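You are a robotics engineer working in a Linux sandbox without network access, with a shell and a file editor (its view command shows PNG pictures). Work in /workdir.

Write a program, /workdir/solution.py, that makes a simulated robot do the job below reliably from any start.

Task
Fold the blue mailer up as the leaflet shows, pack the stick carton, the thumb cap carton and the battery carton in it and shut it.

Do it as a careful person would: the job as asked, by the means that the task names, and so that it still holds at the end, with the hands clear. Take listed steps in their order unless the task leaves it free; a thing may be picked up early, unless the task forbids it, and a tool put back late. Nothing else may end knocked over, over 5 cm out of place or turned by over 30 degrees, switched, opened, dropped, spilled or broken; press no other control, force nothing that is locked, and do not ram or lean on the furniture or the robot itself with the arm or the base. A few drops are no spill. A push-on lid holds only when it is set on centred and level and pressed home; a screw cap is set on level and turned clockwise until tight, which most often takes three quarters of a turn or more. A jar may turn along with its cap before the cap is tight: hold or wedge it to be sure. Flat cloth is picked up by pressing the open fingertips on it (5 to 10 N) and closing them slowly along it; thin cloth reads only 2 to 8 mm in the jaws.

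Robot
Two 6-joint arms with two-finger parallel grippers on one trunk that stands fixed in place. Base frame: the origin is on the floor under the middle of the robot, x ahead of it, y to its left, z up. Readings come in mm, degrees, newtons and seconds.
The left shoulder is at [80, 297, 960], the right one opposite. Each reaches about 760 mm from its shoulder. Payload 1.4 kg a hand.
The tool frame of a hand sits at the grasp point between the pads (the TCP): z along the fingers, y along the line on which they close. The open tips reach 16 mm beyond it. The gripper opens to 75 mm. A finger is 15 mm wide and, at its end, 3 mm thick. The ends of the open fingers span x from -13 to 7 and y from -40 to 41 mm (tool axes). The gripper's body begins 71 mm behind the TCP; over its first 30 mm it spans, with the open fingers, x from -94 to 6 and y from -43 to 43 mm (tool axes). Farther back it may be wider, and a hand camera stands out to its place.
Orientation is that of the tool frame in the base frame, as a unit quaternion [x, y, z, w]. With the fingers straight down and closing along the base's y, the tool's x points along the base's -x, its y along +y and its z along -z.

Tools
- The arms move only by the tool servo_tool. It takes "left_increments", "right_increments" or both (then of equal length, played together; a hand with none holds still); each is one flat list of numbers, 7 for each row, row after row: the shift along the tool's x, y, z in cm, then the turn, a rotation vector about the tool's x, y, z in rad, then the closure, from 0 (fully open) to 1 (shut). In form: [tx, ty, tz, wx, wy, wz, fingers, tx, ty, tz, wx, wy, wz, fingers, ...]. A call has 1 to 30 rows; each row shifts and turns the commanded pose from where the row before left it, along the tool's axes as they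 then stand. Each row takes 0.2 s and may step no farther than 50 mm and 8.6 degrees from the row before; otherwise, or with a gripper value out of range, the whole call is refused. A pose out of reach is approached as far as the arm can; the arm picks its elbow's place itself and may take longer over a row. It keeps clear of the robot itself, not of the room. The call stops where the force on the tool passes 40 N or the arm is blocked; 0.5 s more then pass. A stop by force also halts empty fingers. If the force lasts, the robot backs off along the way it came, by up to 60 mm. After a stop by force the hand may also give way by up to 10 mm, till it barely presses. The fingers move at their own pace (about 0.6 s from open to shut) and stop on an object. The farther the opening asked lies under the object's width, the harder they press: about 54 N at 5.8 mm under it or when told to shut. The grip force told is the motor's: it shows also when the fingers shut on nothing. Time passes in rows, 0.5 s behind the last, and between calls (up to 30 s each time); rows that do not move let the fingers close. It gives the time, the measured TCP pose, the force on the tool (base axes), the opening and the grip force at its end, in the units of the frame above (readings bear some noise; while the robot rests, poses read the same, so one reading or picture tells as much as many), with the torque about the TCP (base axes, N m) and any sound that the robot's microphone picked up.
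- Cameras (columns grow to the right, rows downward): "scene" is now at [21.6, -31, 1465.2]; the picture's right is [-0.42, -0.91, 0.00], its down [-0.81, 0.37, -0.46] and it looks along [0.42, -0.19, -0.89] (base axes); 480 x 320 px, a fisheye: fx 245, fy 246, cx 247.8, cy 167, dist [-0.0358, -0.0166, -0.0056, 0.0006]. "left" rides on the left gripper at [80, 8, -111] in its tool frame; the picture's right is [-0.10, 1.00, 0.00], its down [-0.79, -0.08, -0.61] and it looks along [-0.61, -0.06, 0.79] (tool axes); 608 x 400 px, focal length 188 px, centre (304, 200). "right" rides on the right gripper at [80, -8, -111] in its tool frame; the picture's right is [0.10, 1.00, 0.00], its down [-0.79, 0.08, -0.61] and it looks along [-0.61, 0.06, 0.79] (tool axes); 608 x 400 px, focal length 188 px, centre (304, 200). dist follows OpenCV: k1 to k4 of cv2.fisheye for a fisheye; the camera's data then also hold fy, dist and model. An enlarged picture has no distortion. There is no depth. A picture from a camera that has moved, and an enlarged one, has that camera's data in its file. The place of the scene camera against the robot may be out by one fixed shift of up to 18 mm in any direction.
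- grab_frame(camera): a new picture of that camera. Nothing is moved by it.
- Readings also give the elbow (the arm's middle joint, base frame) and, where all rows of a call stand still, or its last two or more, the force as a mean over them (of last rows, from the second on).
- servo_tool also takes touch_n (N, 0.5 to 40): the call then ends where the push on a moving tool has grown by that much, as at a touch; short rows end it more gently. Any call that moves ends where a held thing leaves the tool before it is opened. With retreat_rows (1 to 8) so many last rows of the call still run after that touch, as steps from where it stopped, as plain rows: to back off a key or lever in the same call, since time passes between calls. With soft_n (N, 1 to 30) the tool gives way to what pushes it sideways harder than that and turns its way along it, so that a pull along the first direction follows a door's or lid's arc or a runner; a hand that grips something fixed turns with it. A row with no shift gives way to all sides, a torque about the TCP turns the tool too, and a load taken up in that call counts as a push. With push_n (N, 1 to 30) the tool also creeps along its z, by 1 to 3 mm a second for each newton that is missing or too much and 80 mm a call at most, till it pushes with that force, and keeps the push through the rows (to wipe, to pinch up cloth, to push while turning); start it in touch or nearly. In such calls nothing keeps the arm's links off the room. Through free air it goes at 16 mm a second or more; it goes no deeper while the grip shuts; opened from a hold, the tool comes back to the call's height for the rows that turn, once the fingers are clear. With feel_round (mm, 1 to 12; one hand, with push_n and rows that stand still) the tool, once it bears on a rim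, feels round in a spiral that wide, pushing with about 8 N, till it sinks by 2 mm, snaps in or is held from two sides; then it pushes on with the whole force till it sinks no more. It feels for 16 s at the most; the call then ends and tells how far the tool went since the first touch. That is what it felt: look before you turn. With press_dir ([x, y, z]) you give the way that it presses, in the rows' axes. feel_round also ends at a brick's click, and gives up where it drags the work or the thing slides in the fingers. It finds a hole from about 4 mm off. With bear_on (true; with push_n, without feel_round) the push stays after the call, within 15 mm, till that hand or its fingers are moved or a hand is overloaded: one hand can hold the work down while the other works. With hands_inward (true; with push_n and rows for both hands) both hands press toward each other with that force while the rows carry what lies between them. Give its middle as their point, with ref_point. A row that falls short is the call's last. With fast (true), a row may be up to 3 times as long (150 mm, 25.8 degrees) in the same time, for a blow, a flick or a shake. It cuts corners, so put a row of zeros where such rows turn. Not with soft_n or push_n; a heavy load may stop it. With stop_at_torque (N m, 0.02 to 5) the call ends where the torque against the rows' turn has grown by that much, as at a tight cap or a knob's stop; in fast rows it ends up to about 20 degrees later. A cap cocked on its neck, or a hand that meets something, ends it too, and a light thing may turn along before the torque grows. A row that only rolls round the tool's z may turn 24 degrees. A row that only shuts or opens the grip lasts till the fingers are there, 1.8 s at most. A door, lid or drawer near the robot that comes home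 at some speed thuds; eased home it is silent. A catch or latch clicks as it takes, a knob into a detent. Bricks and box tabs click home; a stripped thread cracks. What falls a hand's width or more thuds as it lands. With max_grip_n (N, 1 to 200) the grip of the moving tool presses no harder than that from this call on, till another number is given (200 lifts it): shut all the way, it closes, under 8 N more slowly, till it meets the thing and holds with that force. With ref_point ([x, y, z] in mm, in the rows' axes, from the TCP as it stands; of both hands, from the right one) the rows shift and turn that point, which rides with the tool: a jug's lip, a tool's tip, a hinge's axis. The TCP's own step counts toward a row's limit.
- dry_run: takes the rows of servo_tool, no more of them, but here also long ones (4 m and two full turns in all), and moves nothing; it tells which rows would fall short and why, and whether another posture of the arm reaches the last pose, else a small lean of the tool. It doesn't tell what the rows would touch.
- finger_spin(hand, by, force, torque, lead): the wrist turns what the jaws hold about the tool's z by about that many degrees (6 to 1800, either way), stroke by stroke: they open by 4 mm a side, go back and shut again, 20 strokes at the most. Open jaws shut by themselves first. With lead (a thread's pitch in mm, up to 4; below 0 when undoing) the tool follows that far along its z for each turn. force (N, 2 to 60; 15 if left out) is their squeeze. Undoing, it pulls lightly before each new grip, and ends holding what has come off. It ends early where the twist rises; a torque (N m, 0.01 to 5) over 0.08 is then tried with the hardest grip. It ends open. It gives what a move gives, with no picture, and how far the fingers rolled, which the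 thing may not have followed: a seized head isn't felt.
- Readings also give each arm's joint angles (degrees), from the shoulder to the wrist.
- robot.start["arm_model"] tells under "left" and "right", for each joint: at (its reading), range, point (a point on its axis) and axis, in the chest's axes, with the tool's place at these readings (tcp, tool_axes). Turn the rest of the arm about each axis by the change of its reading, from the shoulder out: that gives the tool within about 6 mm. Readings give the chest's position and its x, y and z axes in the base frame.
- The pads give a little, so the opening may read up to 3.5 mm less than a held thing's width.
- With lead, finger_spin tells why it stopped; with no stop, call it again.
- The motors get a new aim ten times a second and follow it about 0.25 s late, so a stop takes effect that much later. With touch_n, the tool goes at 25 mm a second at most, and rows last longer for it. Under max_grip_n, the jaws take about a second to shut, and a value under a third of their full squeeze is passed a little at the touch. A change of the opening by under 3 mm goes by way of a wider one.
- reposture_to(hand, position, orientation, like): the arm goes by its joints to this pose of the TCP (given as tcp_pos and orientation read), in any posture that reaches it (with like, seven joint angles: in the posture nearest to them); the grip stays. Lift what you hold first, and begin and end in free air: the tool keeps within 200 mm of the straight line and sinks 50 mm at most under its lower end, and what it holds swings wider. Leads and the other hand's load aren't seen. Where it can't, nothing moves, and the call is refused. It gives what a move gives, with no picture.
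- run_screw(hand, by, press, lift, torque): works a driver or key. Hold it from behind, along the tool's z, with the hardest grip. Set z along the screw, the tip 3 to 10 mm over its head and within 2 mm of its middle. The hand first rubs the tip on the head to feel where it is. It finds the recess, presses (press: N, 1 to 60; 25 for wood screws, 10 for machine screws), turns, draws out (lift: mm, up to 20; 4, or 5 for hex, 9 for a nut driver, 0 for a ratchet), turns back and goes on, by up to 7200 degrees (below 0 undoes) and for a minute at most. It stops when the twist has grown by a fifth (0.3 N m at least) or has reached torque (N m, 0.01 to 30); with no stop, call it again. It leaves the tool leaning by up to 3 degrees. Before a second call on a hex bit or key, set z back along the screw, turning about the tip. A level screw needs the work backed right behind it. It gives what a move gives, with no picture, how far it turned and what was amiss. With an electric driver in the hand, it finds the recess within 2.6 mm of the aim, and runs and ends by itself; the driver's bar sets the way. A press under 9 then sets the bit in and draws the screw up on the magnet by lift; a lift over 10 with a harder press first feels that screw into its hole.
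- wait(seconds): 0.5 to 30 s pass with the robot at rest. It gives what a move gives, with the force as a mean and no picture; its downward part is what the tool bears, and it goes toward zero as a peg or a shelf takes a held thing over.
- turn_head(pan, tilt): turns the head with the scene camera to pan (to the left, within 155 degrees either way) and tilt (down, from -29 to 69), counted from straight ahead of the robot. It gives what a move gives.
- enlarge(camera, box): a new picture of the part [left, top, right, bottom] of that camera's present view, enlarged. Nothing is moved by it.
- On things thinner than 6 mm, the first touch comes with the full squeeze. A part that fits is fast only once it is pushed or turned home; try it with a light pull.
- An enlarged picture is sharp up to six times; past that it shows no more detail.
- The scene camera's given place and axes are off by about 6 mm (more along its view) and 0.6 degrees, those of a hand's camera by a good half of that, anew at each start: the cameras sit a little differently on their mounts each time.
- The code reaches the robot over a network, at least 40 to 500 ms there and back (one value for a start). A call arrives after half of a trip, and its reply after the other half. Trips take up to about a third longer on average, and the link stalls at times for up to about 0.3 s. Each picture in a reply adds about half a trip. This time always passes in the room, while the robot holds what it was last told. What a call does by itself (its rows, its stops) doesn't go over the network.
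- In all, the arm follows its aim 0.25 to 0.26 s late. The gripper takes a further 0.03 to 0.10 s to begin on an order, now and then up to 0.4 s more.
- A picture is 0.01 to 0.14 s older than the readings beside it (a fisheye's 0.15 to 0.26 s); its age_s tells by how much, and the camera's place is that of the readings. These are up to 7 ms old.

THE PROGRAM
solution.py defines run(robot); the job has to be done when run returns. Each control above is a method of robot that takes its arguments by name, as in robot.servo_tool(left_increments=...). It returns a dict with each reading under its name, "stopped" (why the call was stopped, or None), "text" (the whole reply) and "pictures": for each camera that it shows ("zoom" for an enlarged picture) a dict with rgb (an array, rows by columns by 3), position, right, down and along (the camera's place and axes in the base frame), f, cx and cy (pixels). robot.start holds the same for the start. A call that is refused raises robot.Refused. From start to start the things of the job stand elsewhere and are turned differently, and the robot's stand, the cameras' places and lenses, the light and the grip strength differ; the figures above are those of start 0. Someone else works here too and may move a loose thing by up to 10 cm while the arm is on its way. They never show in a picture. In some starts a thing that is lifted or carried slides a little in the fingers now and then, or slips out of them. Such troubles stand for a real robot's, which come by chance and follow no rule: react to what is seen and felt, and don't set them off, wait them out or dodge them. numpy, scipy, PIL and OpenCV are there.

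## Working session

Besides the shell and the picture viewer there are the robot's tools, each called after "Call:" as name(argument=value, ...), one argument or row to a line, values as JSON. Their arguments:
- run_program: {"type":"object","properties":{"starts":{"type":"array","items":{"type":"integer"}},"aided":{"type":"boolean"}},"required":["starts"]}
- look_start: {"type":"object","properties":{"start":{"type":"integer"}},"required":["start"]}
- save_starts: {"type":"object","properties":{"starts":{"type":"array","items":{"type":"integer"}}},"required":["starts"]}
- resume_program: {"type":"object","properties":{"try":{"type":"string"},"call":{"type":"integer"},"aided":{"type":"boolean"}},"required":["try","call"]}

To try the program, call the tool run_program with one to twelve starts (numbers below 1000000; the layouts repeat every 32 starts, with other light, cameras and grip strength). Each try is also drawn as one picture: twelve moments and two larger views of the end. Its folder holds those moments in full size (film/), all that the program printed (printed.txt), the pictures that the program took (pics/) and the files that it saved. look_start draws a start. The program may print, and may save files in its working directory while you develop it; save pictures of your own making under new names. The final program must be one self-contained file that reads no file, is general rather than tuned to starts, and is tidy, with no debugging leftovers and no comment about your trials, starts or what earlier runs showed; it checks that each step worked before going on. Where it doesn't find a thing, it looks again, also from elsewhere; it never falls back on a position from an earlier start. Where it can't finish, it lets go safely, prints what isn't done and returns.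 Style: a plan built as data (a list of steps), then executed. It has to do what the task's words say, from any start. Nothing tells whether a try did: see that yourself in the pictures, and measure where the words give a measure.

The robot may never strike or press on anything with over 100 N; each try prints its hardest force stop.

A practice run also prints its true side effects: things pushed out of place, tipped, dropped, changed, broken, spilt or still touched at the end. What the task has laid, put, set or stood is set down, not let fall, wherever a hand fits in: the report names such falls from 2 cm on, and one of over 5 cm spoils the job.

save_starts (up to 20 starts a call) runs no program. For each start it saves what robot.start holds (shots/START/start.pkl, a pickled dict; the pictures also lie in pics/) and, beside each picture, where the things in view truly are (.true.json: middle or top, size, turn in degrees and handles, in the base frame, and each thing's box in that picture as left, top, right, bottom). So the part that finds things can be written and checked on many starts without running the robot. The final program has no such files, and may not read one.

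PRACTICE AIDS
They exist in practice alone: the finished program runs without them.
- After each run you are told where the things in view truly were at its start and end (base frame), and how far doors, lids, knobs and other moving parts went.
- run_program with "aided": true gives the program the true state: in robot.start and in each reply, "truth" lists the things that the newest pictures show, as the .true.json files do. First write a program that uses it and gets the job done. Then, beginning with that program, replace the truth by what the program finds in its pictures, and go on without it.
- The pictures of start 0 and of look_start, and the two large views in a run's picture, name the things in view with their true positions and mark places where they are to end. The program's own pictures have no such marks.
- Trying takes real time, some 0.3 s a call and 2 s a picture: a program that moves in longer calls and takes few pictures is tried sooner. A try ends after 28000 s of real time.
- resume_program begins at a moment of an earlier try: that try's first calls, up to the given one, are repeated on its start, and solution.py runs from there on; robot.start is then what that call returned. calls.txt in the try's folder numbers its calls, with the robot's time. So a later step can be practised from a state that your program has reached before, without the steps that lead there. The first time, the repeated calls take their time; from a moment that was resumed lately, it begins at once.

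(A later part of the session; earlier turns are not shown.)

```bash
cd /workdir; cat src/p2_vision*
```

```text
# ------------------------------------------------------ the mailer's shape

BOARD = 3.0
MIRROR = np.diag([-1.0, 1, 1])
SIDES = {"right": 1, "left": -1}


def hinge(point, axis, angle):
    return Frame(point, turn(axis * angle)) @ Frame(-vec(point))


class Panel:
    """One piece of the blank between creases. The mailer's axes: x to the right, y toward the lid, z up."""

    def __init__(self, parent, outline):
        """The outline runs from one end of the crease round to the other, with the card on its left."""
        self.parent, self.outline = parent, np.array(outline, np.float32)
        self.pivot = vec(outline[0], BOARD / 2)
        self.axis = unit(vec(outline[-1], BOARD / 2) - self.pivot) * -1
        self.low = self.outline.min(0) - 2
        self.mask = np.zeros(np.int32(self.outline.max(0) - self.low + 4)[::-1], np.uint8)
        cv2.fillPoly(self.mask, [np.int32(np.round(self.outline - self.low))], 1)

    def covers(self, points):
        cells = np.clip(np.round(points[..., :2] - self.low), 0, np.array(self.mask.shape[::-1]) - 1).astype(int)
        return self.mask[cells[..., 1], cells[..., 0]] > 0

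    def find_cut_edges(self, others):
        """Points along the edges that join no other panel, each with its outward direction and its length."""
        found = []
        for a, b in zip(self.outline, np.roll(self.outline, -1, 0)):
            length = np.linalg.norm(b - a)
            count, out = int(np.ceil(length / 4)), vec((b - a)[1], (a - b)[0], 0) / length
            for point in (vec(a + (b - a) * (i + 0.5) / count, BOARD / 2) for i in range(count)):
                if not any(other.covers(point + 0.9 * out) for other in others):
                    found.append(vec(point, out * length / count))
        self.edge, self.out = np.split(np.reshape(found, (-1, 6)), 2, axis=1)


def mailer_panels():
    def mirrored(half):
        return [(-x, y) for x, y in half[::-1]]

    ear = [(85, 54.5), (128, 54.5), (132, 58), (132, 104), (107, 118.5), (85, 120)]
    front = [(0.1, -111.5), (7.4, -114.6), (10.5, -122.3), (85, -122.3), (85, -51.5)]
    tuck = [(72, 221.9)] + [(50 + 22 * cos(a), 263.7 + 22 * sin(a)) for a in np.linspace(0, 90, 5)]
    shapes = {"base": (None, [(88.2, -51.5), (88.2, 51.5), (-88.2, 51.5), (-88.2, -51.5)]),
              "front": ("base", mirrored(front) + front),
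              "back": ("base", [(85, 51.5), (85, 122.3), (-85, 122.3), (-85, 51.5)]),
              "lid": ("back", [(76.7, 122.3), (76.7, 221.9), (-76.7, 221.9), (-76.7, 122.3)]),
              "tuck": ("lid", tuck + mirrored(tuck))}
    sided = {"front ear": ("front", [(x, -y) for x, y in ear[::-1]]), "back ear": ("back", ear),
             "wall": ("base", [(88.2, -53), (159.3, -53), (159.3, 53), (88.2, 53)]),
             "top": ("wall", [(159.3, -48.5), (166.1, -48.3), (166.1, 48.3), (159.3, 48.5)]),
             "inner": ("top", [(166.1, -48.3), (235, -45.5), (235, 45.5), (166.1, 48.3)]),
             "wing": ("lid", [(76.7, 124.5), (88, 125.5), (100, 130), (112, 137.5), (125, 149.5), (138.5, 166),
                              (138.5, 192.5), (76.7, 214)])}
    for hand, side in SIDES.items():
        for name, (parent, outline) in sided.items():
            shapes[f"{hand} {name}"] = (f"{hand} {parent}" if parent in sided else parent,
                                        outline if side > 0 else mirrored(outline))
    panels = {name: Panel(*shape) for name, shape in shapes.items()}
    for panel in panels.values():
        panel.find_cut_edges([other for other in panels.values() if other is not panel])
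    return panels


PANELS = mailer_panels()


def panel_frames(box, angles):
    """Where each panel lies, as a placement of the flat blank."""
    frames = {}
    for name, panel in PANELS.items():
        frames[name] = frames[panel.parent] @ hinge(panel.pivot, panel.axis, angles[name]) if panel.parent else box
    return frames


# ------------------------------------------------------------------ vision

CARD_COLOUR = vec(60, 87, 118)


class View:
    """A picture with its camera, its colours balanced so that the mailer's card has its usual blue."""

    def __init__(self, data, error, gain):
        self.f, self.scale = data["f"], vec(data["f"], data.get("fy", data["f"]))
        self.centre = vec(data["cx"], data["cy"])
        self.dist = data["dist"] if data.get("model") == "fisheye" else None
        axes = Rotation.from_matrix(np.column_stack([data["right"], data["down"], data["along"]])).as_matrix()
        self.frame = error @ Frame(data["position"], axes)
        self.rgb = cv2.GaussianBlur(data["rgb"].astype(np.float32), (0, 0), 0.7)
        self.balance(gain)

    def balance(self, gain):
        self.rgb *= gain
        self.blue = self.contrast(2, 0)

    def contrast(self, first, second):
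        a, b = self.rgb[..., first], self.rgb[..., second]
        return (a - b) / (a + b + 25)

    def project(self, points):
        c = (np.asarray(points, float) - self.frame.p) @ self.frame.R
        if self.dist is None:
            gain = 1 / np.maximum(c[..., 2:], 1e-3)
        else:
            r = np.linalg.norm(c[..., :2], axis=-1, keepdims=True) + 1e-9
            angle = np.arctan2(r, c[..., 2:])
            gain = angle * np.polyval([*self.dist[::-1], 1], angle ** 2) / r
        return self.centre + self.scale * gain * c[..., :2]

    def sample(self, image, points):
        pixels = np.atleast_3d(self.project(points).T).T
        grid = (np.clip(pixels, -1e4, 1e4) - 0.5).astype(np.float32)
        return cv2.remap(image, grid[..., 0], grid[..., 1], cv2.INTER_LINEAR).reshape(points.shape[:-1] + image.shape[2:])

    def fill(self, canvas, points):
        cv2.fillPoly(canvas, [np.int32((np.clip(self.project(points), -1e4, 1e4) - 0.5) * 16)], 1, shift=4)

    def card_gain(self):
        """The colour gains that would give the blue card in this picture its usual colour."""
        card = self.rgb[self.blue > 0.15]
        return CARD_COLOUR / np.median(card, 0) if len(card) > 300 else np.ones(3)

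    def robot(self):
        """The wide grey patches of the picture."""
        grey = np.uint8((self.blue > -0.2) & (self.blue < 0.11) & (self.contrast(1, 0) < 0.11))
        return cv2.dilate(cv2.morphologyEx(grey, cv2.MORPH_OPEN, np.ones((7, 7))), np.ones((5, 5))) > 0

    def wood(self):
        return (self.blue < -0.2) & (self.contrast(0, 1) < 0.21) & (self.contrast(0, 1) > 0) & (self.rgb[..., 0] > 80)

    def carton(self, colour):
        if colour == "orange":
            return self.contrast(0, 1) > 0.23
        if colour == "green":
            return (self.contrast(1, 0) > 0.1) & (self.contrast(1, 2) > 0.06)
        return (np.abs(self.blue) < 0.15) & (self.rgb.min(2) > 120)

    def card(self):
        """From 1 on blue card to -1 off it, and 0 where the robot hides the view."""
        blue = np.minimum(self.blue - 0.13, 2 * self.contrast(2, 1) - 0.05)
        return np.clip(blue / 0.1, -1, 1) * ~self.robot()


def climb(score, start, steps, rounds=4):
    """The best values near start, found by steps along each in turn that are halved from round to round."""
    best, top, steps = vec(start), score(vec(start)), np.diag(vec(steps))
    for _ in range(rounds):
        for _ in range(8):
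            before = top
            for step in steps:
                for trial in (best + step, best - step):
                    value = score(trial)
                    if value > top:
                        best, top = trial, value
                        break
            if top == before:
                break
        steps = steps / 2
    return best, top


def draw_mailer(view, frames, shape):
    """The blue faces that the camera sees, as a mask; and the cut edges that it sees, with their areas in pixels."""
    canvas, points, areas, owners = np.zeros(shape, np.float32), [], [], []
    eyes = {name: frame.inverse()(view.frame.p) for name, frame in frames.items()}
    for name, panel in PANELS.items():
        height = np.full((len(panel.outline), 1), BOARD * (eyes[name][2] > 0))
        view.fill(canvas, frames[name](np.hstack([panel.outline, height])))
        sight = eyes[name] - panel.edge
        points.append(frames[name](panel.edge))
        areas.append(BOARD * view.f ** 2 * (sight * panel.out).sum(1) / np.linalg.norm(sight, axis=1) ** 3)
        owners += [name] * len(sight)
    points, areas, owners = np.vstack(points), np.concatenate(areas), np.array(owners)
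    points, areas, owners = points[areas > 0], areas[areas > 0], owners[areas > 0]
    for name, panel in PANELS.items():
        local = frames[name].inverse()(points)
        share = (BOARD / 2 - local[:, 2]) / (eyes[name][2] - local[:, 2] + 1e-9)
        crossing = local + share[:, None] * (eyes[name] - local)
        areas = areas * ~((share > 0.002) & (share < 1) & panel.covers(crossing) & (owners != name))
    return canvas, points, areas


def mailer_match(view, card, box, angles):
    """How many more blue pixels than others the mailer's faces cover, were it so placed and folded."""
    canvas, points, areas = draw_mailer(view, panel_frames(box, angles), card.shape)
    return float(np.vdot(canvas, card) - areas @ (view.sample(canvas, points) * view.sample(card, points)))


def fit_mailer(view, box, angles, doubts):
    """Fit the mailer's place and the angles named in doubts (each with its range) to a picture."""
    card, names = view.card().astype(np.float32), list(doubts)

    def state(values):
        return box @ level_frame(*values[:2], 0, values[2]), {**angles, **dict(zip(names, values[3:]))}

    def score(values):
        return mailer_match(view, card, *state(values)) - 0.5 * np.abs(values - expected).sum()

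    expected = vec(0, 0, 0, [angles[name] for name in names])
    best = expected
    for steps in (vec(8, 8, 3, [8] * len(names)), vec(2, 2, 0.8, [3] * len(names))):
        best, _ = climb(score, best, steps, 2)
        for i, name in enumerate(names):
            best = max([best] + [vec(best[:3 + i], angle, best[4 + i:]) for angle in np.arange(*doubts[name], 3)],
                       key=score)
    box, angles = state(climb(score, best, vec(1, 1, 0.4, [1.5] * len(names)), 2)[0])
    canvas = draw_mailer(view, panel_frames(box, angles), card.shape)[0]
    near = cv2.dilate(canvas, np.ones((41, 41)))
    wrong = cv2.morphologyEx(np.uint8(near * card * (1 - 2 * canvas) > 0.5), cv2.MORPH_OPEN, np.ones((6, 6)))
    return box, angles, wrong.sum() * (np.linalg.norm(box.p - view.frame.p) / view.f) ** 2


def find_edges(view, points, normals, reach):
    """For each model point: its pixel, the outward direction, how far off blue meets wood, and if it does."""
    pixels = view.project(points)
    along = view.project(points + 0.5 * np.cross(Z, normals)) - pixels
    out = along[:, ::-1] * (1, -1) / (np.linalg.norm(along, axis=1, keepdims=True) + 1e-9)
    out *= np.sign(((view.project(points + 0.5 * normals) - pixels) * out).sum(1, keepdims=True))
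    steps = np.arange(-reach - 3, reach + 3.01, 0.5)
    grid = (np.clip(pixels[:, None] + out[:, None] * steps[:, None], -1e4, 1e4) - 0.5).astype(np.float32)
    blue = cv2.remap(view.blue, grid[..., 0], grid[..., 1], cv2.INTER_LINEAR)
    drop = (blue[:, 4:-8] - blue[:, 8:-4]) * (blue[:, :-12] > 0.12) * (blue[:, 12:] < -0.05)
    drop *= 1 - 0.5 * (steps[6:-6] / reach) ** 2
    best = np.clip(drop.argmax(1), 1, drop.shape[1] - 2)
    before, peak, after = (drop[np.arange(len(best)), best + i] for i in (-1, 0, 1))
    fine = 0.25 * (before - after) / np.minimum(before - 2 * peak + after, -1e-3) * (before > 0) * (after > 0)
    ahead = (points - view.frame.p) @ view.frame.R[:, 2] > 20
    return pixels, out, steps[6:-6][best] + np.clip(fine, -0.5, 0.5), (peak > 0.1) & ahead


def fit_flat(view, blank, reaches=(45, 45, 30, 20, 12, 8, 5, 4, 3, 3)):
    """Lay the flat blank's outline on a picture: its frame, the fit's information and the edge points met."""
    points = np.vstack([panel.edge for panel in PANELS.values()])
    normals = np.vstack([panel.out for panel in PANELS.values()])
    normals /= np.linalg.norm(normals, axis=1, keepdims=True)
    free = ~np.any([panel.covers(points + 4 * normals) for panel in PANELS.values()], axis=0)
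    points, normals = points[free] + Z * BOARD / 2, normals[free]
    for reach in reaches:
        placed = blank(points)
        pixels, out, miss, found = find_edges(view, placed, normals @ blank.R.T, reach)
        if found.sum() < 20:
            return blank, np.zeros((6, 6)), 0
        moves = [axis for axis in np.eye(3)] + [np.cross(axis, placed - blank.p) / 100 for axis in np.eye(3)]
        J = np.column_stack([((view.project(placed + 0.1 * m) - pixels) * out).sum(1) * 10 for m in moves])
        change = np.zeros(6)
        for _ in range(6):
            weight = found / (1 + ((miss - J @ change) / max(0.5, reach / 6)) ** 2)
            information = (J.T * weight) @ J
            change = np.linalg.solve(information + np.eye(6) * 0.003 * reach, (J.T * weight) @ miss)
        blank = Frame(blank.p + change[:3], turn(np.degrees(change[3:] / 100)) @ blank.R)
    return blank, information, int((found & (np.abs(miss - J @ change) < 1)).sum())


class Table:
    """The table top as a map seen from above, in square cells."""

    CELL, CORNER, SHAPE = 4, vec(100, -500), (225, 300)

    def __init__(self, height):
        self.height = height
        cells = np.moveaxis(np.indices(self.SHAPE), 0, -1)
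        self.points = np.dstack([self.CORNER + self.CELL * cells, np.full(self.SHAPE, height)])
        self.top, self.front, self.right = None, None, None

    def seen(self, view, mask, above=0):
        return view.sample(mask.astype(np.float32), self.points + above * Z)

    def fill(self, canvas, points):
        cv2.fillPoly(canvas, [np.int32((points[:, :2] - self.CORNER)[:, ::-1] / self.CELL * 16)], 1, shift=4)

    def sample(self, canvas, points):
        cells = np.clip(np.round((points[:, :2] - self.CORNER) / self.CELL), 0, np.array(self.SHAPE) - 1).astype(int)
        return canvas[cells[:, 0], cells[:, 1]]

    def under_blank(self, blanks):
        canvas = np.zeros(self.SHAPE, np.uint8)
        for blank in blanks:
            for panel in PANELS.values():
                self.fill(canvas, blank(np.pad(panel.outline, ((0, 0), (0, 1)))))
        return canvas

    def find_blank(self, view):
        """Roughly where the flat blank lies, or None."""
        weights, pad = self.seen(view, view.card()), 80
        middle = self.points[pad, pad]
        padded, found = np.pad(weights, pad), []
        for yaw in range(-180, 180, 4):
            shape = self.under_blank([level_frame(*middle, yaw)])[:2 * pad + 1, :2 * pad + 1].astype(np.float32)
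            _, best, _, (column, row) = cv2.minMaxLoc(cv2.matchTemplate(padded, shape, cv2.TM_CCORR))
            found.append((best / shape.sum(), yaw, row, column))
        share, yaw, row, column = max(found)
        return level_frame(*self.points[row, column], yaw) if share > 0.5 else None

    def measure(self, view):
        """Find the free table top and its front and right edges."""
        wood = cv2.morphologyEx(np.uint8(self.seen(view, view.wood()) > 0.5), cv2.MORPH_OPEN, np.ones((3, 3)))
        _, labels, stats, _ = cv2.connectedComponentsWithStats(wood)
        rows, columns = np.nonzero(wood * (stats[labels, cv2.CC_STAT_AREA] > 600))
        if len(rows) < 2000:
            raise Failed("the table is not in sight")
        self.front = self.points[np.argmax(np.bincount(rows) > 20), 0, 0]
        self.right = self.points[0, np.argmax(np.bincount(columns) > 20), 1]
        self.top = np.zeros(self.SHAPE, np.uint8)
        for column in set(columns):
            self.top[rows.min():rows[columns == column].max() + 1, column] = 1

    def find_carton(self, view, carton):
        """Roughly where a carton lies: a spot of its colour with table or mailer round it; or None."""
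        def mean(image, width):
            return cv2.blur(image, (width // self.CELL,) * 2)

        colour = self.seen(view, view.carton(carton.colour), carton.size[2])
        ground = self.seen(view, view.wood() | (view.blue > 0.15))
        score = (mean(colour, 36) - 2 * mean(colour, 108)) * (mean(ground, 108) > 0.25) * self.top
        _, best, _, (column, row) = cv2.minMaxLoc(score)
        return self.points[row, column] if best > 0.15 else None


class Carton:
    """One of the cartons to be packed; its frame has x along its length and lies under its middle."""

    def __init__(self, name, colour, size):
        self.name, self.colour, self.size, self.frame = name, colour, vec(size), None

    def corners(self, frame):
        return frame(self.size * [(x, y, z) for x in (-0.5, 0.5) for y in (-0.5, 0.5) for z in (0, 1)])

    def outline(self, grown):
        return (self.size / 2 + vec(grown, 0)) * [(-1, -1, 0), (1, -1, 0), (1, 1, 0), (-1, 1, 0)]

    def footprint(self, grown):
        return (self.size / 2 + vec(grown, 0)) * [(x, y, 0) for x in (-1, -0.5, 0, 0.5, 1) for y in (-1, 0, 1)]

    def fit(self, view, near):
        """Find the carton in a picture, about a point under it; its frame, or None if it is not there."""
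        own = cv2.morphologyEx(np.uint8(view.carton(self.colour)), cv2.MORPH_CLOSE, np.ones((7, 7))) > 0
        weights = np.where(own, 1, -1.0 * (view.wood() | (view.blue > 0.15))).astype(np.float32)

        def mask(values):
            canvas = np.zeros(own.shape, np.float32)
            pixels = (view.project(self.corners(level_frame(*values[:2], near[2], values[2]))) - 0.5) * 16
            return cv2.fillConvexPoly(canvas, cv2.convexHull(np.int32(np.clip(pixels, -1e5, 1e5))), 1, shift=4)

        best, top = max((climb(lambda values: np.vdot(mask(values), weights), (*near[:2], yaw), (10, 10, 12), 5)
                         for yaw in (0, 45, 90, 135)), key=lambda found: found[1])
        return level_frame(*best[:2], near[2], best[2]) if top > 0.45 * mask(best).sum() > 0 else None
```

```bash
cd /workdir; cat src/p3_calib* src/p4_job*
```

```text
# ------------------------------------------------------------- calibration

ERROR_SPREAD = np.repeat([15, 1.2, 2.5, 2.5, 3.5, 0.35], 3)
OUTLOOKS = ((0, 0, 10), (-80, 90, 35), (80, -90, 35), (0, 0, 45), (-80, -90, 20), (0, 180, 15), (80, 90, 20))


def calibrate(arm):
    """Fit the arm's errors to where its camera saw the blank from several poses."""
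    def misses(errors):
        terms = [errors / ERROR_SPREAD]
        for blank, reading, seen, root in arm.sightings:
            expected = arm.true_tool(reading, errors) @ arm.mount_error(errors) @ seen
            terms.append(root @ vec(expected.p - blank.p, np.radians(turn_of(expected.R @ blank.R.T)) * 100))
        return np.concatenate(terms)
    arm.errors = least_squares(misses, arm.errors, x_scale=ERROR_SPREAD, loss="soft_l1", f_scale=2).x
    arm.aim = Aim(arm.true_tool(chain(arm.hand, arm.joints)[0], arm.errors), arm.aim.opening)


def sight_blank(body, arm, blank):
    """Note where the hand's camera sees the blank, and how surely, and calibrate the arm anew."""
    seen, information, count = fit_flat(body.balanced_picture(arm.hand), blank)
    if count < 85:
        return
    lever = np.eye(6)
    lever[:3, 3:] = np.cross(np.eye(3), blank.p - arm.tool.p).T / 100
    spread = np.linalg.inv(information / 2.5 + 1e-6 * np.eye(6)) + lever @ np.diag([0.25] * 3 + [0.06] * 3) @ lever.T
    arm.sightings.append((blank, arm.reading, arm.reading.inverse() @ arm.camera_error().inverse() @ seen,
                          np.linalg.cholesky(np.linalg.inv(spread)).T))
    calibrate(arm)


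def outlook(arm, blank, roll, azimuth, tilt):
    """A pose over the blank with this roll and lean, as near its middle as the arm reaches; or None."""
    side = HANDS[arm.hand]
    for back in np.arange(0, 0.6, 0.06):
        place = blank((0, 20, 90))
        place[:2] += back * (shoulder(arm.hand) - place)[:2]
        out = heading(place - shoulder(arm.hand))
        aim = Aim(Frame(place, tool_axes(lean(out + side * azimuth, tilt), turn(Z * (out + side * roll)) @ -X)))
        if arm.margin([aim]) > 6:
            return aim
    return None


# ------------------------------------------------------- hands at the work

ALONG, ACROSS = tool_axes(-Z, X), tool_axes(-Z, -Y)
HEEL = vec(7, 0, 16)
STILL = np.zeros(3)
FULL_GRIP = 200


def turned(R, **angles):
    """Tool axes turned about the mailer's axes, one after the other."""
    for axis, angle in angles.items():
        R = turn(np.eye(3)["xyz".index(axis)] * angle) @ R
    return R


class Hold:
    """A way of holding the mailer down: a pinch on a panel this thick or, with no thickness, a press."""

    def __init__(self, point, R, force, opening, thickness=0, touch=TIP, way=((0, 0, 100), (0, 0, 12))):
        self.point, self.R, self.force, self.touch = vec(point), R, force, vec(touch)
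        self.opening, self.thickness, self.way = opening, thickness, [vec(shift) for shift in way]


class Hand:
    """One hand at work on the mailer. Poses are written for the right hand and mirrored for the left."""

    def __init__(self, job, name):
        self.job, self.name, self.side = job, name, SIDES[name]
        self.arm, self.hold, self.anchor = job.body.arms[name], None, None

    @property
    def other(self):
        return self.job.left if self.side > 0 else self.job.right

    def aim(self, point, R, opening=0, force=STILL, touch=TIP):
        """The waypoint that puts the tool's point touch at a point of the mailer."""
        if self.side < 0:
            point, force = MIRROR @ vec(point), MIRROR @ vec(force)
            R, touch = MIRROR @ R * (1, -1, 1), vec(touch) * (1, -1, 1)
        box = self.anchor or self.job.box
        return Aim(box @ Frame(point, R) @ Frame(-vec(touch)), opening, box.R @ vec(force), touch)

    def go(self, aims, step=30, grip=None):
        self.job.body.move({self.name: aims}, step, grip)

    def reach(self, aims):
        """These waypoints, with a swing through the air to the first."""
        return self.arm.swing(aims[0]) + aims[1:]

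    def miss(self):
        """How far the fingertips are from where they are to be, in the axes that poses are written in."""
        aim = self.arm.aim
        return (self.arm.tool(aim.touch) - aim.tool(aim.touch)) @ self.job.box.R * (self.side, 1, 1)

    def parking(self):
        return self.arm.swing(Aim(Frame((270, -400 * self.side, 970), tool_axes(-Z, -X))))

    def park(self):
        self.release()
        self.go(self.parking())
        if not self.arm.sure:
            self.job.body.find_command(self.name)

    def free(self):
        """Let go, and be ready for exact work."""
        self.release()
        if not self.arm.sure:
            self.park()

    def holding(self, force=0, shift=STILL, opening=None, **angles):
        hold = self.hold
        if opening is None:
            opening = 0 if hold.thickness else hold.opening
        return self.aim(hold.point + shift, turned(hold.R, **angles), opening, -force * Z, hold.touch)

    def pinches(self, thickness=BOARD):
        return thickness - 2.2 < self.arm.opening < thickness + 2.5

    def begin(self, hold):
        self.hold, self.anchor = hold, self.job.box

    def take(self, hold):
        """Take this hold, unless the hand has it, and bear down."""
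        if self.hold is not hold:
            self.free()
            self.begin(hold)
            way = self.reach([self.holding(0, shift, hold.opening) for shift in hold.way])
            if hold.thickness:
                way += [self.holding(opening=hold.opening).slowly(10)]
                way += [self.holding(opening=width) for width in (25, 12, 0, 0, 0)]
            else:
                way += [self.holding(2).slowly(), self.holding(5)]
            self.go(way, grip=FULL_GRIP)
        self.bear_down()

    def relieve(self, hold, doubts=()):
        """Have the other hand take this hold, so that this hand is free."""
        self.other.take(hold)
        if self.hold:
            self.free()
            self.job.look(doubts)

    def bear_down(self):
        if self.hold.thickness and not self.pinches(self.hold.thickness):
            self.release()
            raise Failed("the fingers have not got the card")
        self.go([self.holding(self.hold.force)])
        if not self.hold.thickness and self.miss()[2] < -20:
            self.release()
            raise Failed("the fingertips have slid off the card")

    def release(self):
        if self.hold:
            opening = self.hold.thickness + 22 if self.hold.thickness else None
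            way = [self.holding()] * 2 + [self.holding(opening=opening)] * 3 * bool(opening)
            way += [self.holding(0, shift, opening) for shift in self.hold.way[::-1]]
            self.hold = self.anchor = None
            self.go(way, grip=FULL_GRIP)

    def follow(self, box):
        """Tie the hold to where the mailer is seen, keeping the spot of the panel that the fingers are on."""
        self.anchor = box
        aim = self.holding()
        offset = self.arm.tool(aim.touch) - aim.tool(aim.touch)
        offset[2] = np.clip(offset[2], 0, 8) if self.hold.thickness else 0
        if self.hold.thickness:
            offset -= aim.tool.R[:, 1] * (offset @ aim.tool.R[:, 1])
        self.anchor = Frame(box.p + offset, box.R)

    def back_off(self):
        """After a step that went wrong: open a little, draw back along the fingers and rise."""
        self.hold = self.anchor = None
        self.arm.settle()
        tool = self.arm.aim.tool
        if tool.p[2] > self.job.table.height + 200:
            return
        here = Aim(tool, min(OPENING, self.arm.opening + 14))
        back = here.shifted(-50 * tool.R[:, 2])
        self.go([here] * 3 + [back.slowly(12), back.shifted(Z * 70)], grip=FULL_GRIP)


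class Job:
    """The robot and what it knows of the table, the mailer and the cartons."""

    def __init__(self, robot):
        self.body = Body(robot)
        self.right, self.left = Hand(self, "right"), Hand(self, "left")
        self.hands = (self.right, self.left)
        self.table, self.box, self.home = Table(USUAL_TABLE), None, STILL
        self.angles = dict.fromkeys(PANELS, 0.0)
        self.cartons = [Carton("stick carton", "orange", (62, 36, 17)),
                        Carton("thumb cap carton", "green", (52, 40, 16)),
                        Carton("battery carton", "white", (56, 36, 16))]
        self.packed, self.work_area = [], None

    def together(self, way, step=30):
        self.body.move({hand.name: way(hand) for hand in self.hands}, step)

    def station(self, x, y, from_front, from_right):
        """A place for the mailer: this far from the robot, or as much farther as the table's edges ask for."""
        return level_frame(max(x + self.home[0], self.table.front + from_front),
                           max(y + self.home[1], self.table.right + from_right), self.table.height, -90)

    def is_at(self, station, reach, angle):
        return (np.linalg.norm(self.box.p - station.p) < reach
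                and abs(turn_of(self.box.R @ station.R.T)[2]) < angle)

    def look_at_blank(self):
        """Find the flat blank. Its known size and its lying level correct the head's camera."""
        for attempt in range(3):
            if attempt or self.box is None:
                self.box = self.table.find_blank(self.body.picture("scene"))
            if self.box is not None:
                seen, _, count = fit_flat(self.body.close_up(self.box((0, 60, 0)), 290), self.box)
                if count > 250:
                    self.box = level_frame(*seen.p[:2], self.table.height, heading(seen.R[:, 0]))
                    self.body.correct_head(self.box @ seen.inverse())
                    return
        raise Failed("the flat blank is not in sight")

    def look(self, doubts=()):
        """See where the mailer stands and how the panels named in doubts, each with its range, are folded."""
        view = self.body.close_up(self.box((0, 40, 40)), 250)
        self.box, self.angles, misfit = fit_mailer(view, self.box, self.angles, dict(doubts))
        for hand in self.hands:
            if hand.hold:
                hand.follow(self.box)
        return misfit

    def look_for(self, carton):
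        """Find a carton on the table."""
        near = self.table.find_carton(self.body.picture("scene"), carton)
        carton.frame = None if near is None else carton.fit(self.body.close_up(near, 130), near)
        for place in LOOKOUTS:
            if carton.frame is None:
                self.right.go(self.right.reach([Aim(Frame(place, tool_axes(lean(20, 25), -X)))] * 2))
                view = self.body.picture("right")
                near = self.table.find_carton(view, carton)
                carton.frame = None if near is None else carton.fit(view, near)
                self.right.park()
        if carton.frame is None:
            raise Failed(f"the {carton.name} is not in sight")


USUAL_TABLE = 740.0
LOOKOUTS = ((470, -170, 930), (560, -90, 930), (380, -250, 930))
```

```bash
cd /workdir; cat src/p5_flat*
```

```text
# ---------------------------------------------------- looking and laying out

def flat_station(job):
    """The front wall's edge is to lie well on the table or well beyond its edge, so that a fingertip gets at it."""
    return job.station(372, 50, 62 if job.table.front > 270 else 150, 205)


def tilt_station(job):
    return job.station(352, 60, -20, 205)


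def front_station(job):
    return job.station(392, 50, 55, 205)


def work_station(job):
    return job.station(396, 15, 55, 150)


def packing_station(job):
    return job.station(405, 100, 70, 215) @ Frame(R=turn(Z * 22))


def survey(job):
    for hand in job.hands:
        hand.park()
    job.body.face(3, 62)
    job.look_at_blank()
    job.table.measure(job.body.picture("scene"))


def calibrate_hands(job, outlooks):
    """Let each hand's camera see the blank from several poses."""
    for hand in job.hands:
        for pose in outlooks:
            aim = outlook(hand.arm, job.box, *pose)
            if aim:
                hand.go(hand.reach([aim, aim]))
                sight_blank(job.body, hand.arm, job.box)
        hand.park()
    job.home = np.mean([hand.arm.tool.p - hand.arm.reading.p for hand in job.hands], axis=0)


def calibrated(job):
    """The blank has stayed where it was, and both hands have seen it."""
    before = job.box
    job.look_at_blank()
    if not job.is_at(before, 3, 1):
        for hand in job.hands:
            hand.arm.sightings = [seen for seen in hand.arm.sightings if seen[0] is not before]
        return False
    return all(sum(seen[0] is before for seen in hand.arm.sightings) >= 2 for hand in job.hands)


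def slide_blank(job):
    """Press a fingertip of each hand on the blank, and slide and turn it toward its place, stroke by stroke."""
    goal = flat_station(job)
    for _ in range(7):
        if job.is_at(goal, 12, 3):
            return
        start = job.box
        end = start.toward(goal, min(1, 50 / (abs(turn_of(goal.R @ start.R.T)[2]) + 1e-6)))
        middle = start.toward(end, 0.5)

        def touching(hand, share, force=0, up=0, pull=0):
            spot = middle.inverse()(middle((0, 30, BOARD)) - 100 * hand.side * Y)
            point, way = start.toward(end, share)(spot) + up * Z, end(spot) - start(spot)
            out = (point - shoulder(hand.name)) * (1, 1, 0)
            R = tool_axes(lean(heading(out), np.interp(np.linalg.norm(out), (300, 650), (5, 42))), -out)
            push = pull * way / max(10, np.linalg.norm(way)) - force * Z
            return Aim(Frame(point, R) @ Frame(-HEEL), 0, push, HEEL)

        job.together(lambda hand: hand.reach([touching(hand, 0, up=70), touching(hand, 0, up=12)])
                     + [touching(hand, 0, 1).slowly()] + [touching(hand, 0, 7)] * 2)
        job.together(lambda hand: [touching(hand, share, 7, pull=3) for share in np.linspace(0, 1, 8)]
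                     + [touching(hand, 1, 7, pull=3), touching(hand, 1, 7), touching(hand, 1)], step=12)
        job.together(lambda hand: [touching(hand, 1, up=10), touching(hand, 1, up=70)])
        job.together(Hand.parking)
        job.box = end
        job.look_at_blank()


# ----------------------------------------------------------------- cartons

PAD = vec(0, 0, 9)
CARTON_GRIP = 20
LEANING = {"back": (75, 95), "lid": (-45, 30)}
BEDS = (vec(-27, 2, 3), vec(27, 2, 3), vec(0, 2, 20))


def distance(point):
    return np.linalg.norm((point - shoulder("right"))[:2])


def carton_grip(frame, pitch, opening=0, up=0):
    """The fingers across a carton, the hand leaning by pitch toward the carton's +x end."""
    return Aim(frame @ Frame((0, 0, 12 + up), turned(ALONG, y=pitch)) @ Frame(-PAD), opening, touch=PAD)


def pitches(arm, frame, up):
    """The leans at which the arm reaches a carton that lies so, and can raise it."""
    return [pitch for pitch in (*range(-10, 45, 5), 44, 47)
            if arm.margin([carton_grip(frame, pitch), carton_grip(frame, pitch, up=up)]) > 5]


def grips(arm, frame):
    """The ways of taking a carton that lies so: by which of its ends the hand stands, and its lean."""
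    return [(end, pitch) for end in (0, 180) for pitch in pitches(arm, frame @ Frame(R=turn(Z * end)), 50)]


def choose_grip(takes, puts):
    """The best pair of a way of taking and a lean for setting down; they may differ a little."""
    options = [(3 * abs(put - pitch) + abs(pitch - 27), end, pitch, put) for end, pitch in takes for put in puts
               if abs(put - pitch) <= 17]
    return min(options)[1:] if options else None


def pick_up(job, carton, end, pitch):
    hand = job.right

    def grip(opening, up=0):
        return carton_grip(carton.frame @ Frame(R=turn(Z * end)), pitch, opening, up)

    wide = carton.size[1] + 26
    hand.go(hand.reach([grip(wide, 50)] * 2), grip=FULL_GRIP)
    look_again(job, carton)
    hand.go([grip(wide, 25), grip(wide).slowly(8)])
    hand.go([grip(0)] * 6 + [grip(0, 40).slowly(15)], grip=CARTON_GRIP)
    check_held(hand, carton)


def look_again(job, carton):
    """See with the hand's camera that the carton still lies where it did."""
    seen = carton.fit(job.body.picture("right"), carton.frame.p)
    if seen is None or np.linalg.norm(seen.p - carton.frame.p) > 15:
        raise Failed(f"the {carton.name} is not where it was")
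    carton.frame = level_frame(*seen.p, heading(carton.frame.R[:, 0])
                               + wrap(heading(seen.R[:, 0]) - heading(carton.frame.R[:, 0]), 180))


def check_held(hand, carton):
    if abs(hand.arm.opening - carton.size[1]) > 6:
        raise Failed(f"the {carton.name} is not in the fingers")


def work_area(job):
    """The cells of the table that the blank or a low hand will pass over."""
    stations = [job.box, flat_station(job), tilt_station(job)]
    area = job.table.under_blank([a.toward(b, share) for a, b in zip(stations, stations[1:])
                                  for share in np.linspace(0, 1, 30)])
    for station in (tilt_station(job), front_station(job), work_station(job)):
        job.table.fill(area, station([(0, -110, 0), (340, -110, 0), (340, 62, 0), (0, 62, 0)]))
    return cv2.dilate(area, cv2.getStructuringElement(cv2.MORPH_ELLIPSE, (7, 7)))


def overlaps(job, area, carton, frame, grown=(0, 0)):
    return job.table.sample(area, frame(carton.footprint(grown))).any()


def under_others(job, carton):
    area = np.zeros(job.table.SHAPE, np.uint8)
    for other in job.cartons:
        if other is not carton and other not in job.packed:
            job.table.fill(area, other.frame(other.outline((6, 6))))
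    return area


def lower(hand, carton, place, put, pitch):
    """Carry the carton to a place and lower it; if something else lies there, raise it again and give False."""
    above, down = (carton_grip(place, put, up=up) for up in (45, carton.size[0] / 2 * sin(abs(put - pitch))))
    hand.go(hand.reach([above]))
    check_held(hand, carton)
    hand.go([down.shifted(Z * 22), down.slowly(), down.shifted(STILL, -Z)])
    if hand.miss()[2] > 9:
        hand.go([above])
        return False
    return True


def carry_aside(job, carton, within=np.inf):
    """Carry a carton to the nearest place out of the work's way; False if there is none to be reached."""
    hand, table = job.right, job.table
    takes, taken, barred = grips(hand.arm, carton.frame), under_others(job, carton), job.work_area | 1 - table.top
    spots = [vec(x, y, table.height) for x in np.arange(table.front + 40, 720, 6)
             for y in np.arange(table.right + 24, table.right + 200, 12)]
    for place in (level_frame(*spot, 180) for spot in sorted(spots, key=distance) if distance(spot) < within):
        if takes and not overlaps(job, barred, carton, place) and not overlaps(job, taken, carton, place, (0, 16)):
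            choice = choose_grip(takes, pitches(hand.arm, place, 45))
            if choice:
                break
    else:
        return False
    end, pitch, put = choice
    pick_up(job, carton, end, pitch)
    if not lower(hand, carton, place, put, pitch):
        place, put = carton.frame @ Frame(R=turn(Z * end)), pitch
        lower(hand, carton, place, put, pitch)
    wide = carton.size[1] + 14
    hand.go([hand.arm.aim.opened(wide)] * 3 + [carton_grip(place, put, wide, 50)], grip=FULL_GRIP)
    carton.frame = place
    return True


def draw_near(job, carton, mailer):
    """Press a fingertip on a carton that lies too far off to be gripped, and slide it nearer; False if not."""
    hand, start = job.right, carton.frame
    out = heading(start.p - shoulder("right"))
    barred = under_others(job, carton) | mailer | 1 - job.table.top
    shifts = [length * vec(cos(out + aside), sin(out + aside), 0) for length in range(-50, -160, -15)
              for aside in (0, 15, -15, 30, -30, 45, 60)]
    for shift in shifts:
        if grips(hand.arm, Frame(start.p + 0.75 * shift, start.R)) and not any(
                overlaps(job, barred, carton, Frame(start.p + share * shift, start.R)) for share in (0.4, 0.7, 1)):
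            break
    else:
        return False

    def touching(tilt, share=0.0, force=0, up=0):
        R = tool_axes(lean(out, tilt), lean(out - 90, 90))
        point = carton.frame.p + 10 * unit(shift) + share * shift + Z * (carton.size[2] + up)
        return Aim(Frame(point, R) @ Frame(-TIP), 0, force * (0.4 * unit(shift) * (share > 0) - Z))

    tilt = next((tilt for tilt in range(30, 64, 3) if hand.arm.margin([touching(tilt), touching(tilt, up=40)]) > 4), 0)
    if not tilt:
        return False
    hand.go(hand.reach([touching(tilt, up=40)] * 2))
    look_again(job, carton)
    hand.go([touching(tilt, up=10), touching(tilt).slowly(), touching(tilt, 0, 4)]
            + [touching(tilt, share, 4).slowly(10) for share in (0.05, 1)]
            + [touching(tilt, 1)] * 2 + [touching(tilt, 1, up=50)])
    return True


def find_cartons(job):
    """The cartons that are not packed yet, as they lie now, the nearest first."""
    job.right.park()
    cartons = [carton for carton in job.cartons if carton not in job.packed]
    for carton in cartons:
        job.look_for(carton)
    return sorted(cartons, key=lambda carton: distance(carton.frame.p))


def clear_cartons(job):
    """Move the cartons that are in the work's way to the side of the table."""
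    job.work_area = work_area(job)
    core = cv2.erode(job.work_area, np.ones((5, 5)))
    for _ in range(12):
        cartons = find_cartons(job)
        misplaced = [carton for carton in cartons if overlaps(job, core, carton, carton.frame)]
        if not misplaced:
            return
        blank = job.table.under_blank([job.box])
        if not (any(carry_aside(job, carton) for carton in misplaced)
                or any(draw_near(job, carton, blank) for carton in misplaced if not grips(job.right.arm, carton.frame))
                or any(carry_aside(job, carton, distance(carton.frame.p) - 10) for carton in cartons)):
            break
    raise Failed("there is no room for the cartons")


def note_packed(job):
    """Count as packed each carton of whose colour a wide patch shows in the box's opening."""
    job.right.park()
    job.look(LEANING)
    view = job.body.close_up(job.box((0, 0, 40)), 130)
    opening = job.box(np.moveaxis(np.mgrid[-76:77:2, -46:47:2, 72:73][..., 0], 0, -1))
    for carton in job.cartons:
        patch = cv2.blur(view.sample(np.float32(view.carton(carton.colour)), opening), (13, 13), borderType=0).max()
        print("   patch", carton.colour, round(float(patch), 2))  # DBG
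        if patch > 0.5 and carton not in job.packed:
            job.packed.append(carton)


def pack(job, number):
    """Set the nearest carton down on the next bed in the box."""
    hand, bed = job.right, BEDS[number]

    def place(pitch):
        return job.box @ level_frame(*bed + 1.5 * (pitch - 30) * Y, -90)

    if len(job.packed) > number:
        return
    for _ in range(4):
        carton = find_cartons(job)[0]
        choice = choose_grip(grips(hand.arm, carton.frame),
                             [put for put in (20, 25, 30, 35) if put in pitches(hand.arm, place(put), 92 - bed[2])])
        if choice:
            break
        box = np.zeros(job.table.SHAPE, np.uint8)
        job.table.fill(box, job.box([(-110, -70, 0), (110, -70, 0), (110, 70, 0), (-110, 70, 0)]))
        if not (carry_aside(job, carton) or draw_near(job, carton, box)):
            break
    if not choice:
        raise Failed(f"the {carton.name} is out of reach")
    end, pitch, put = choice
    pick_up(job, carton, end, pitch)
    over = carton_grip(place(put), put, up=92 - bed[2])
    beside = over.shifted(job.box.R @ vec(205 - bed[0], -20, 0))
    hand.go(hand.reach([beside, over]))
    check_held(hand, carton)
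    down = carton_grip(place(put), put, up=1 + carton.size[0] / 2 * sin(abs(put - pitch)))
    wide = carton.size[1] + 6
    hand.go([down.shifted(Z * 15).slowly(12), down.slowly()])
    hand.go([down.opened(wide)] * 3 + [over.opened(wide).slowly(12), beside.opened(wide)], grip=FULL_GRIP)
    note_packed(job)
```

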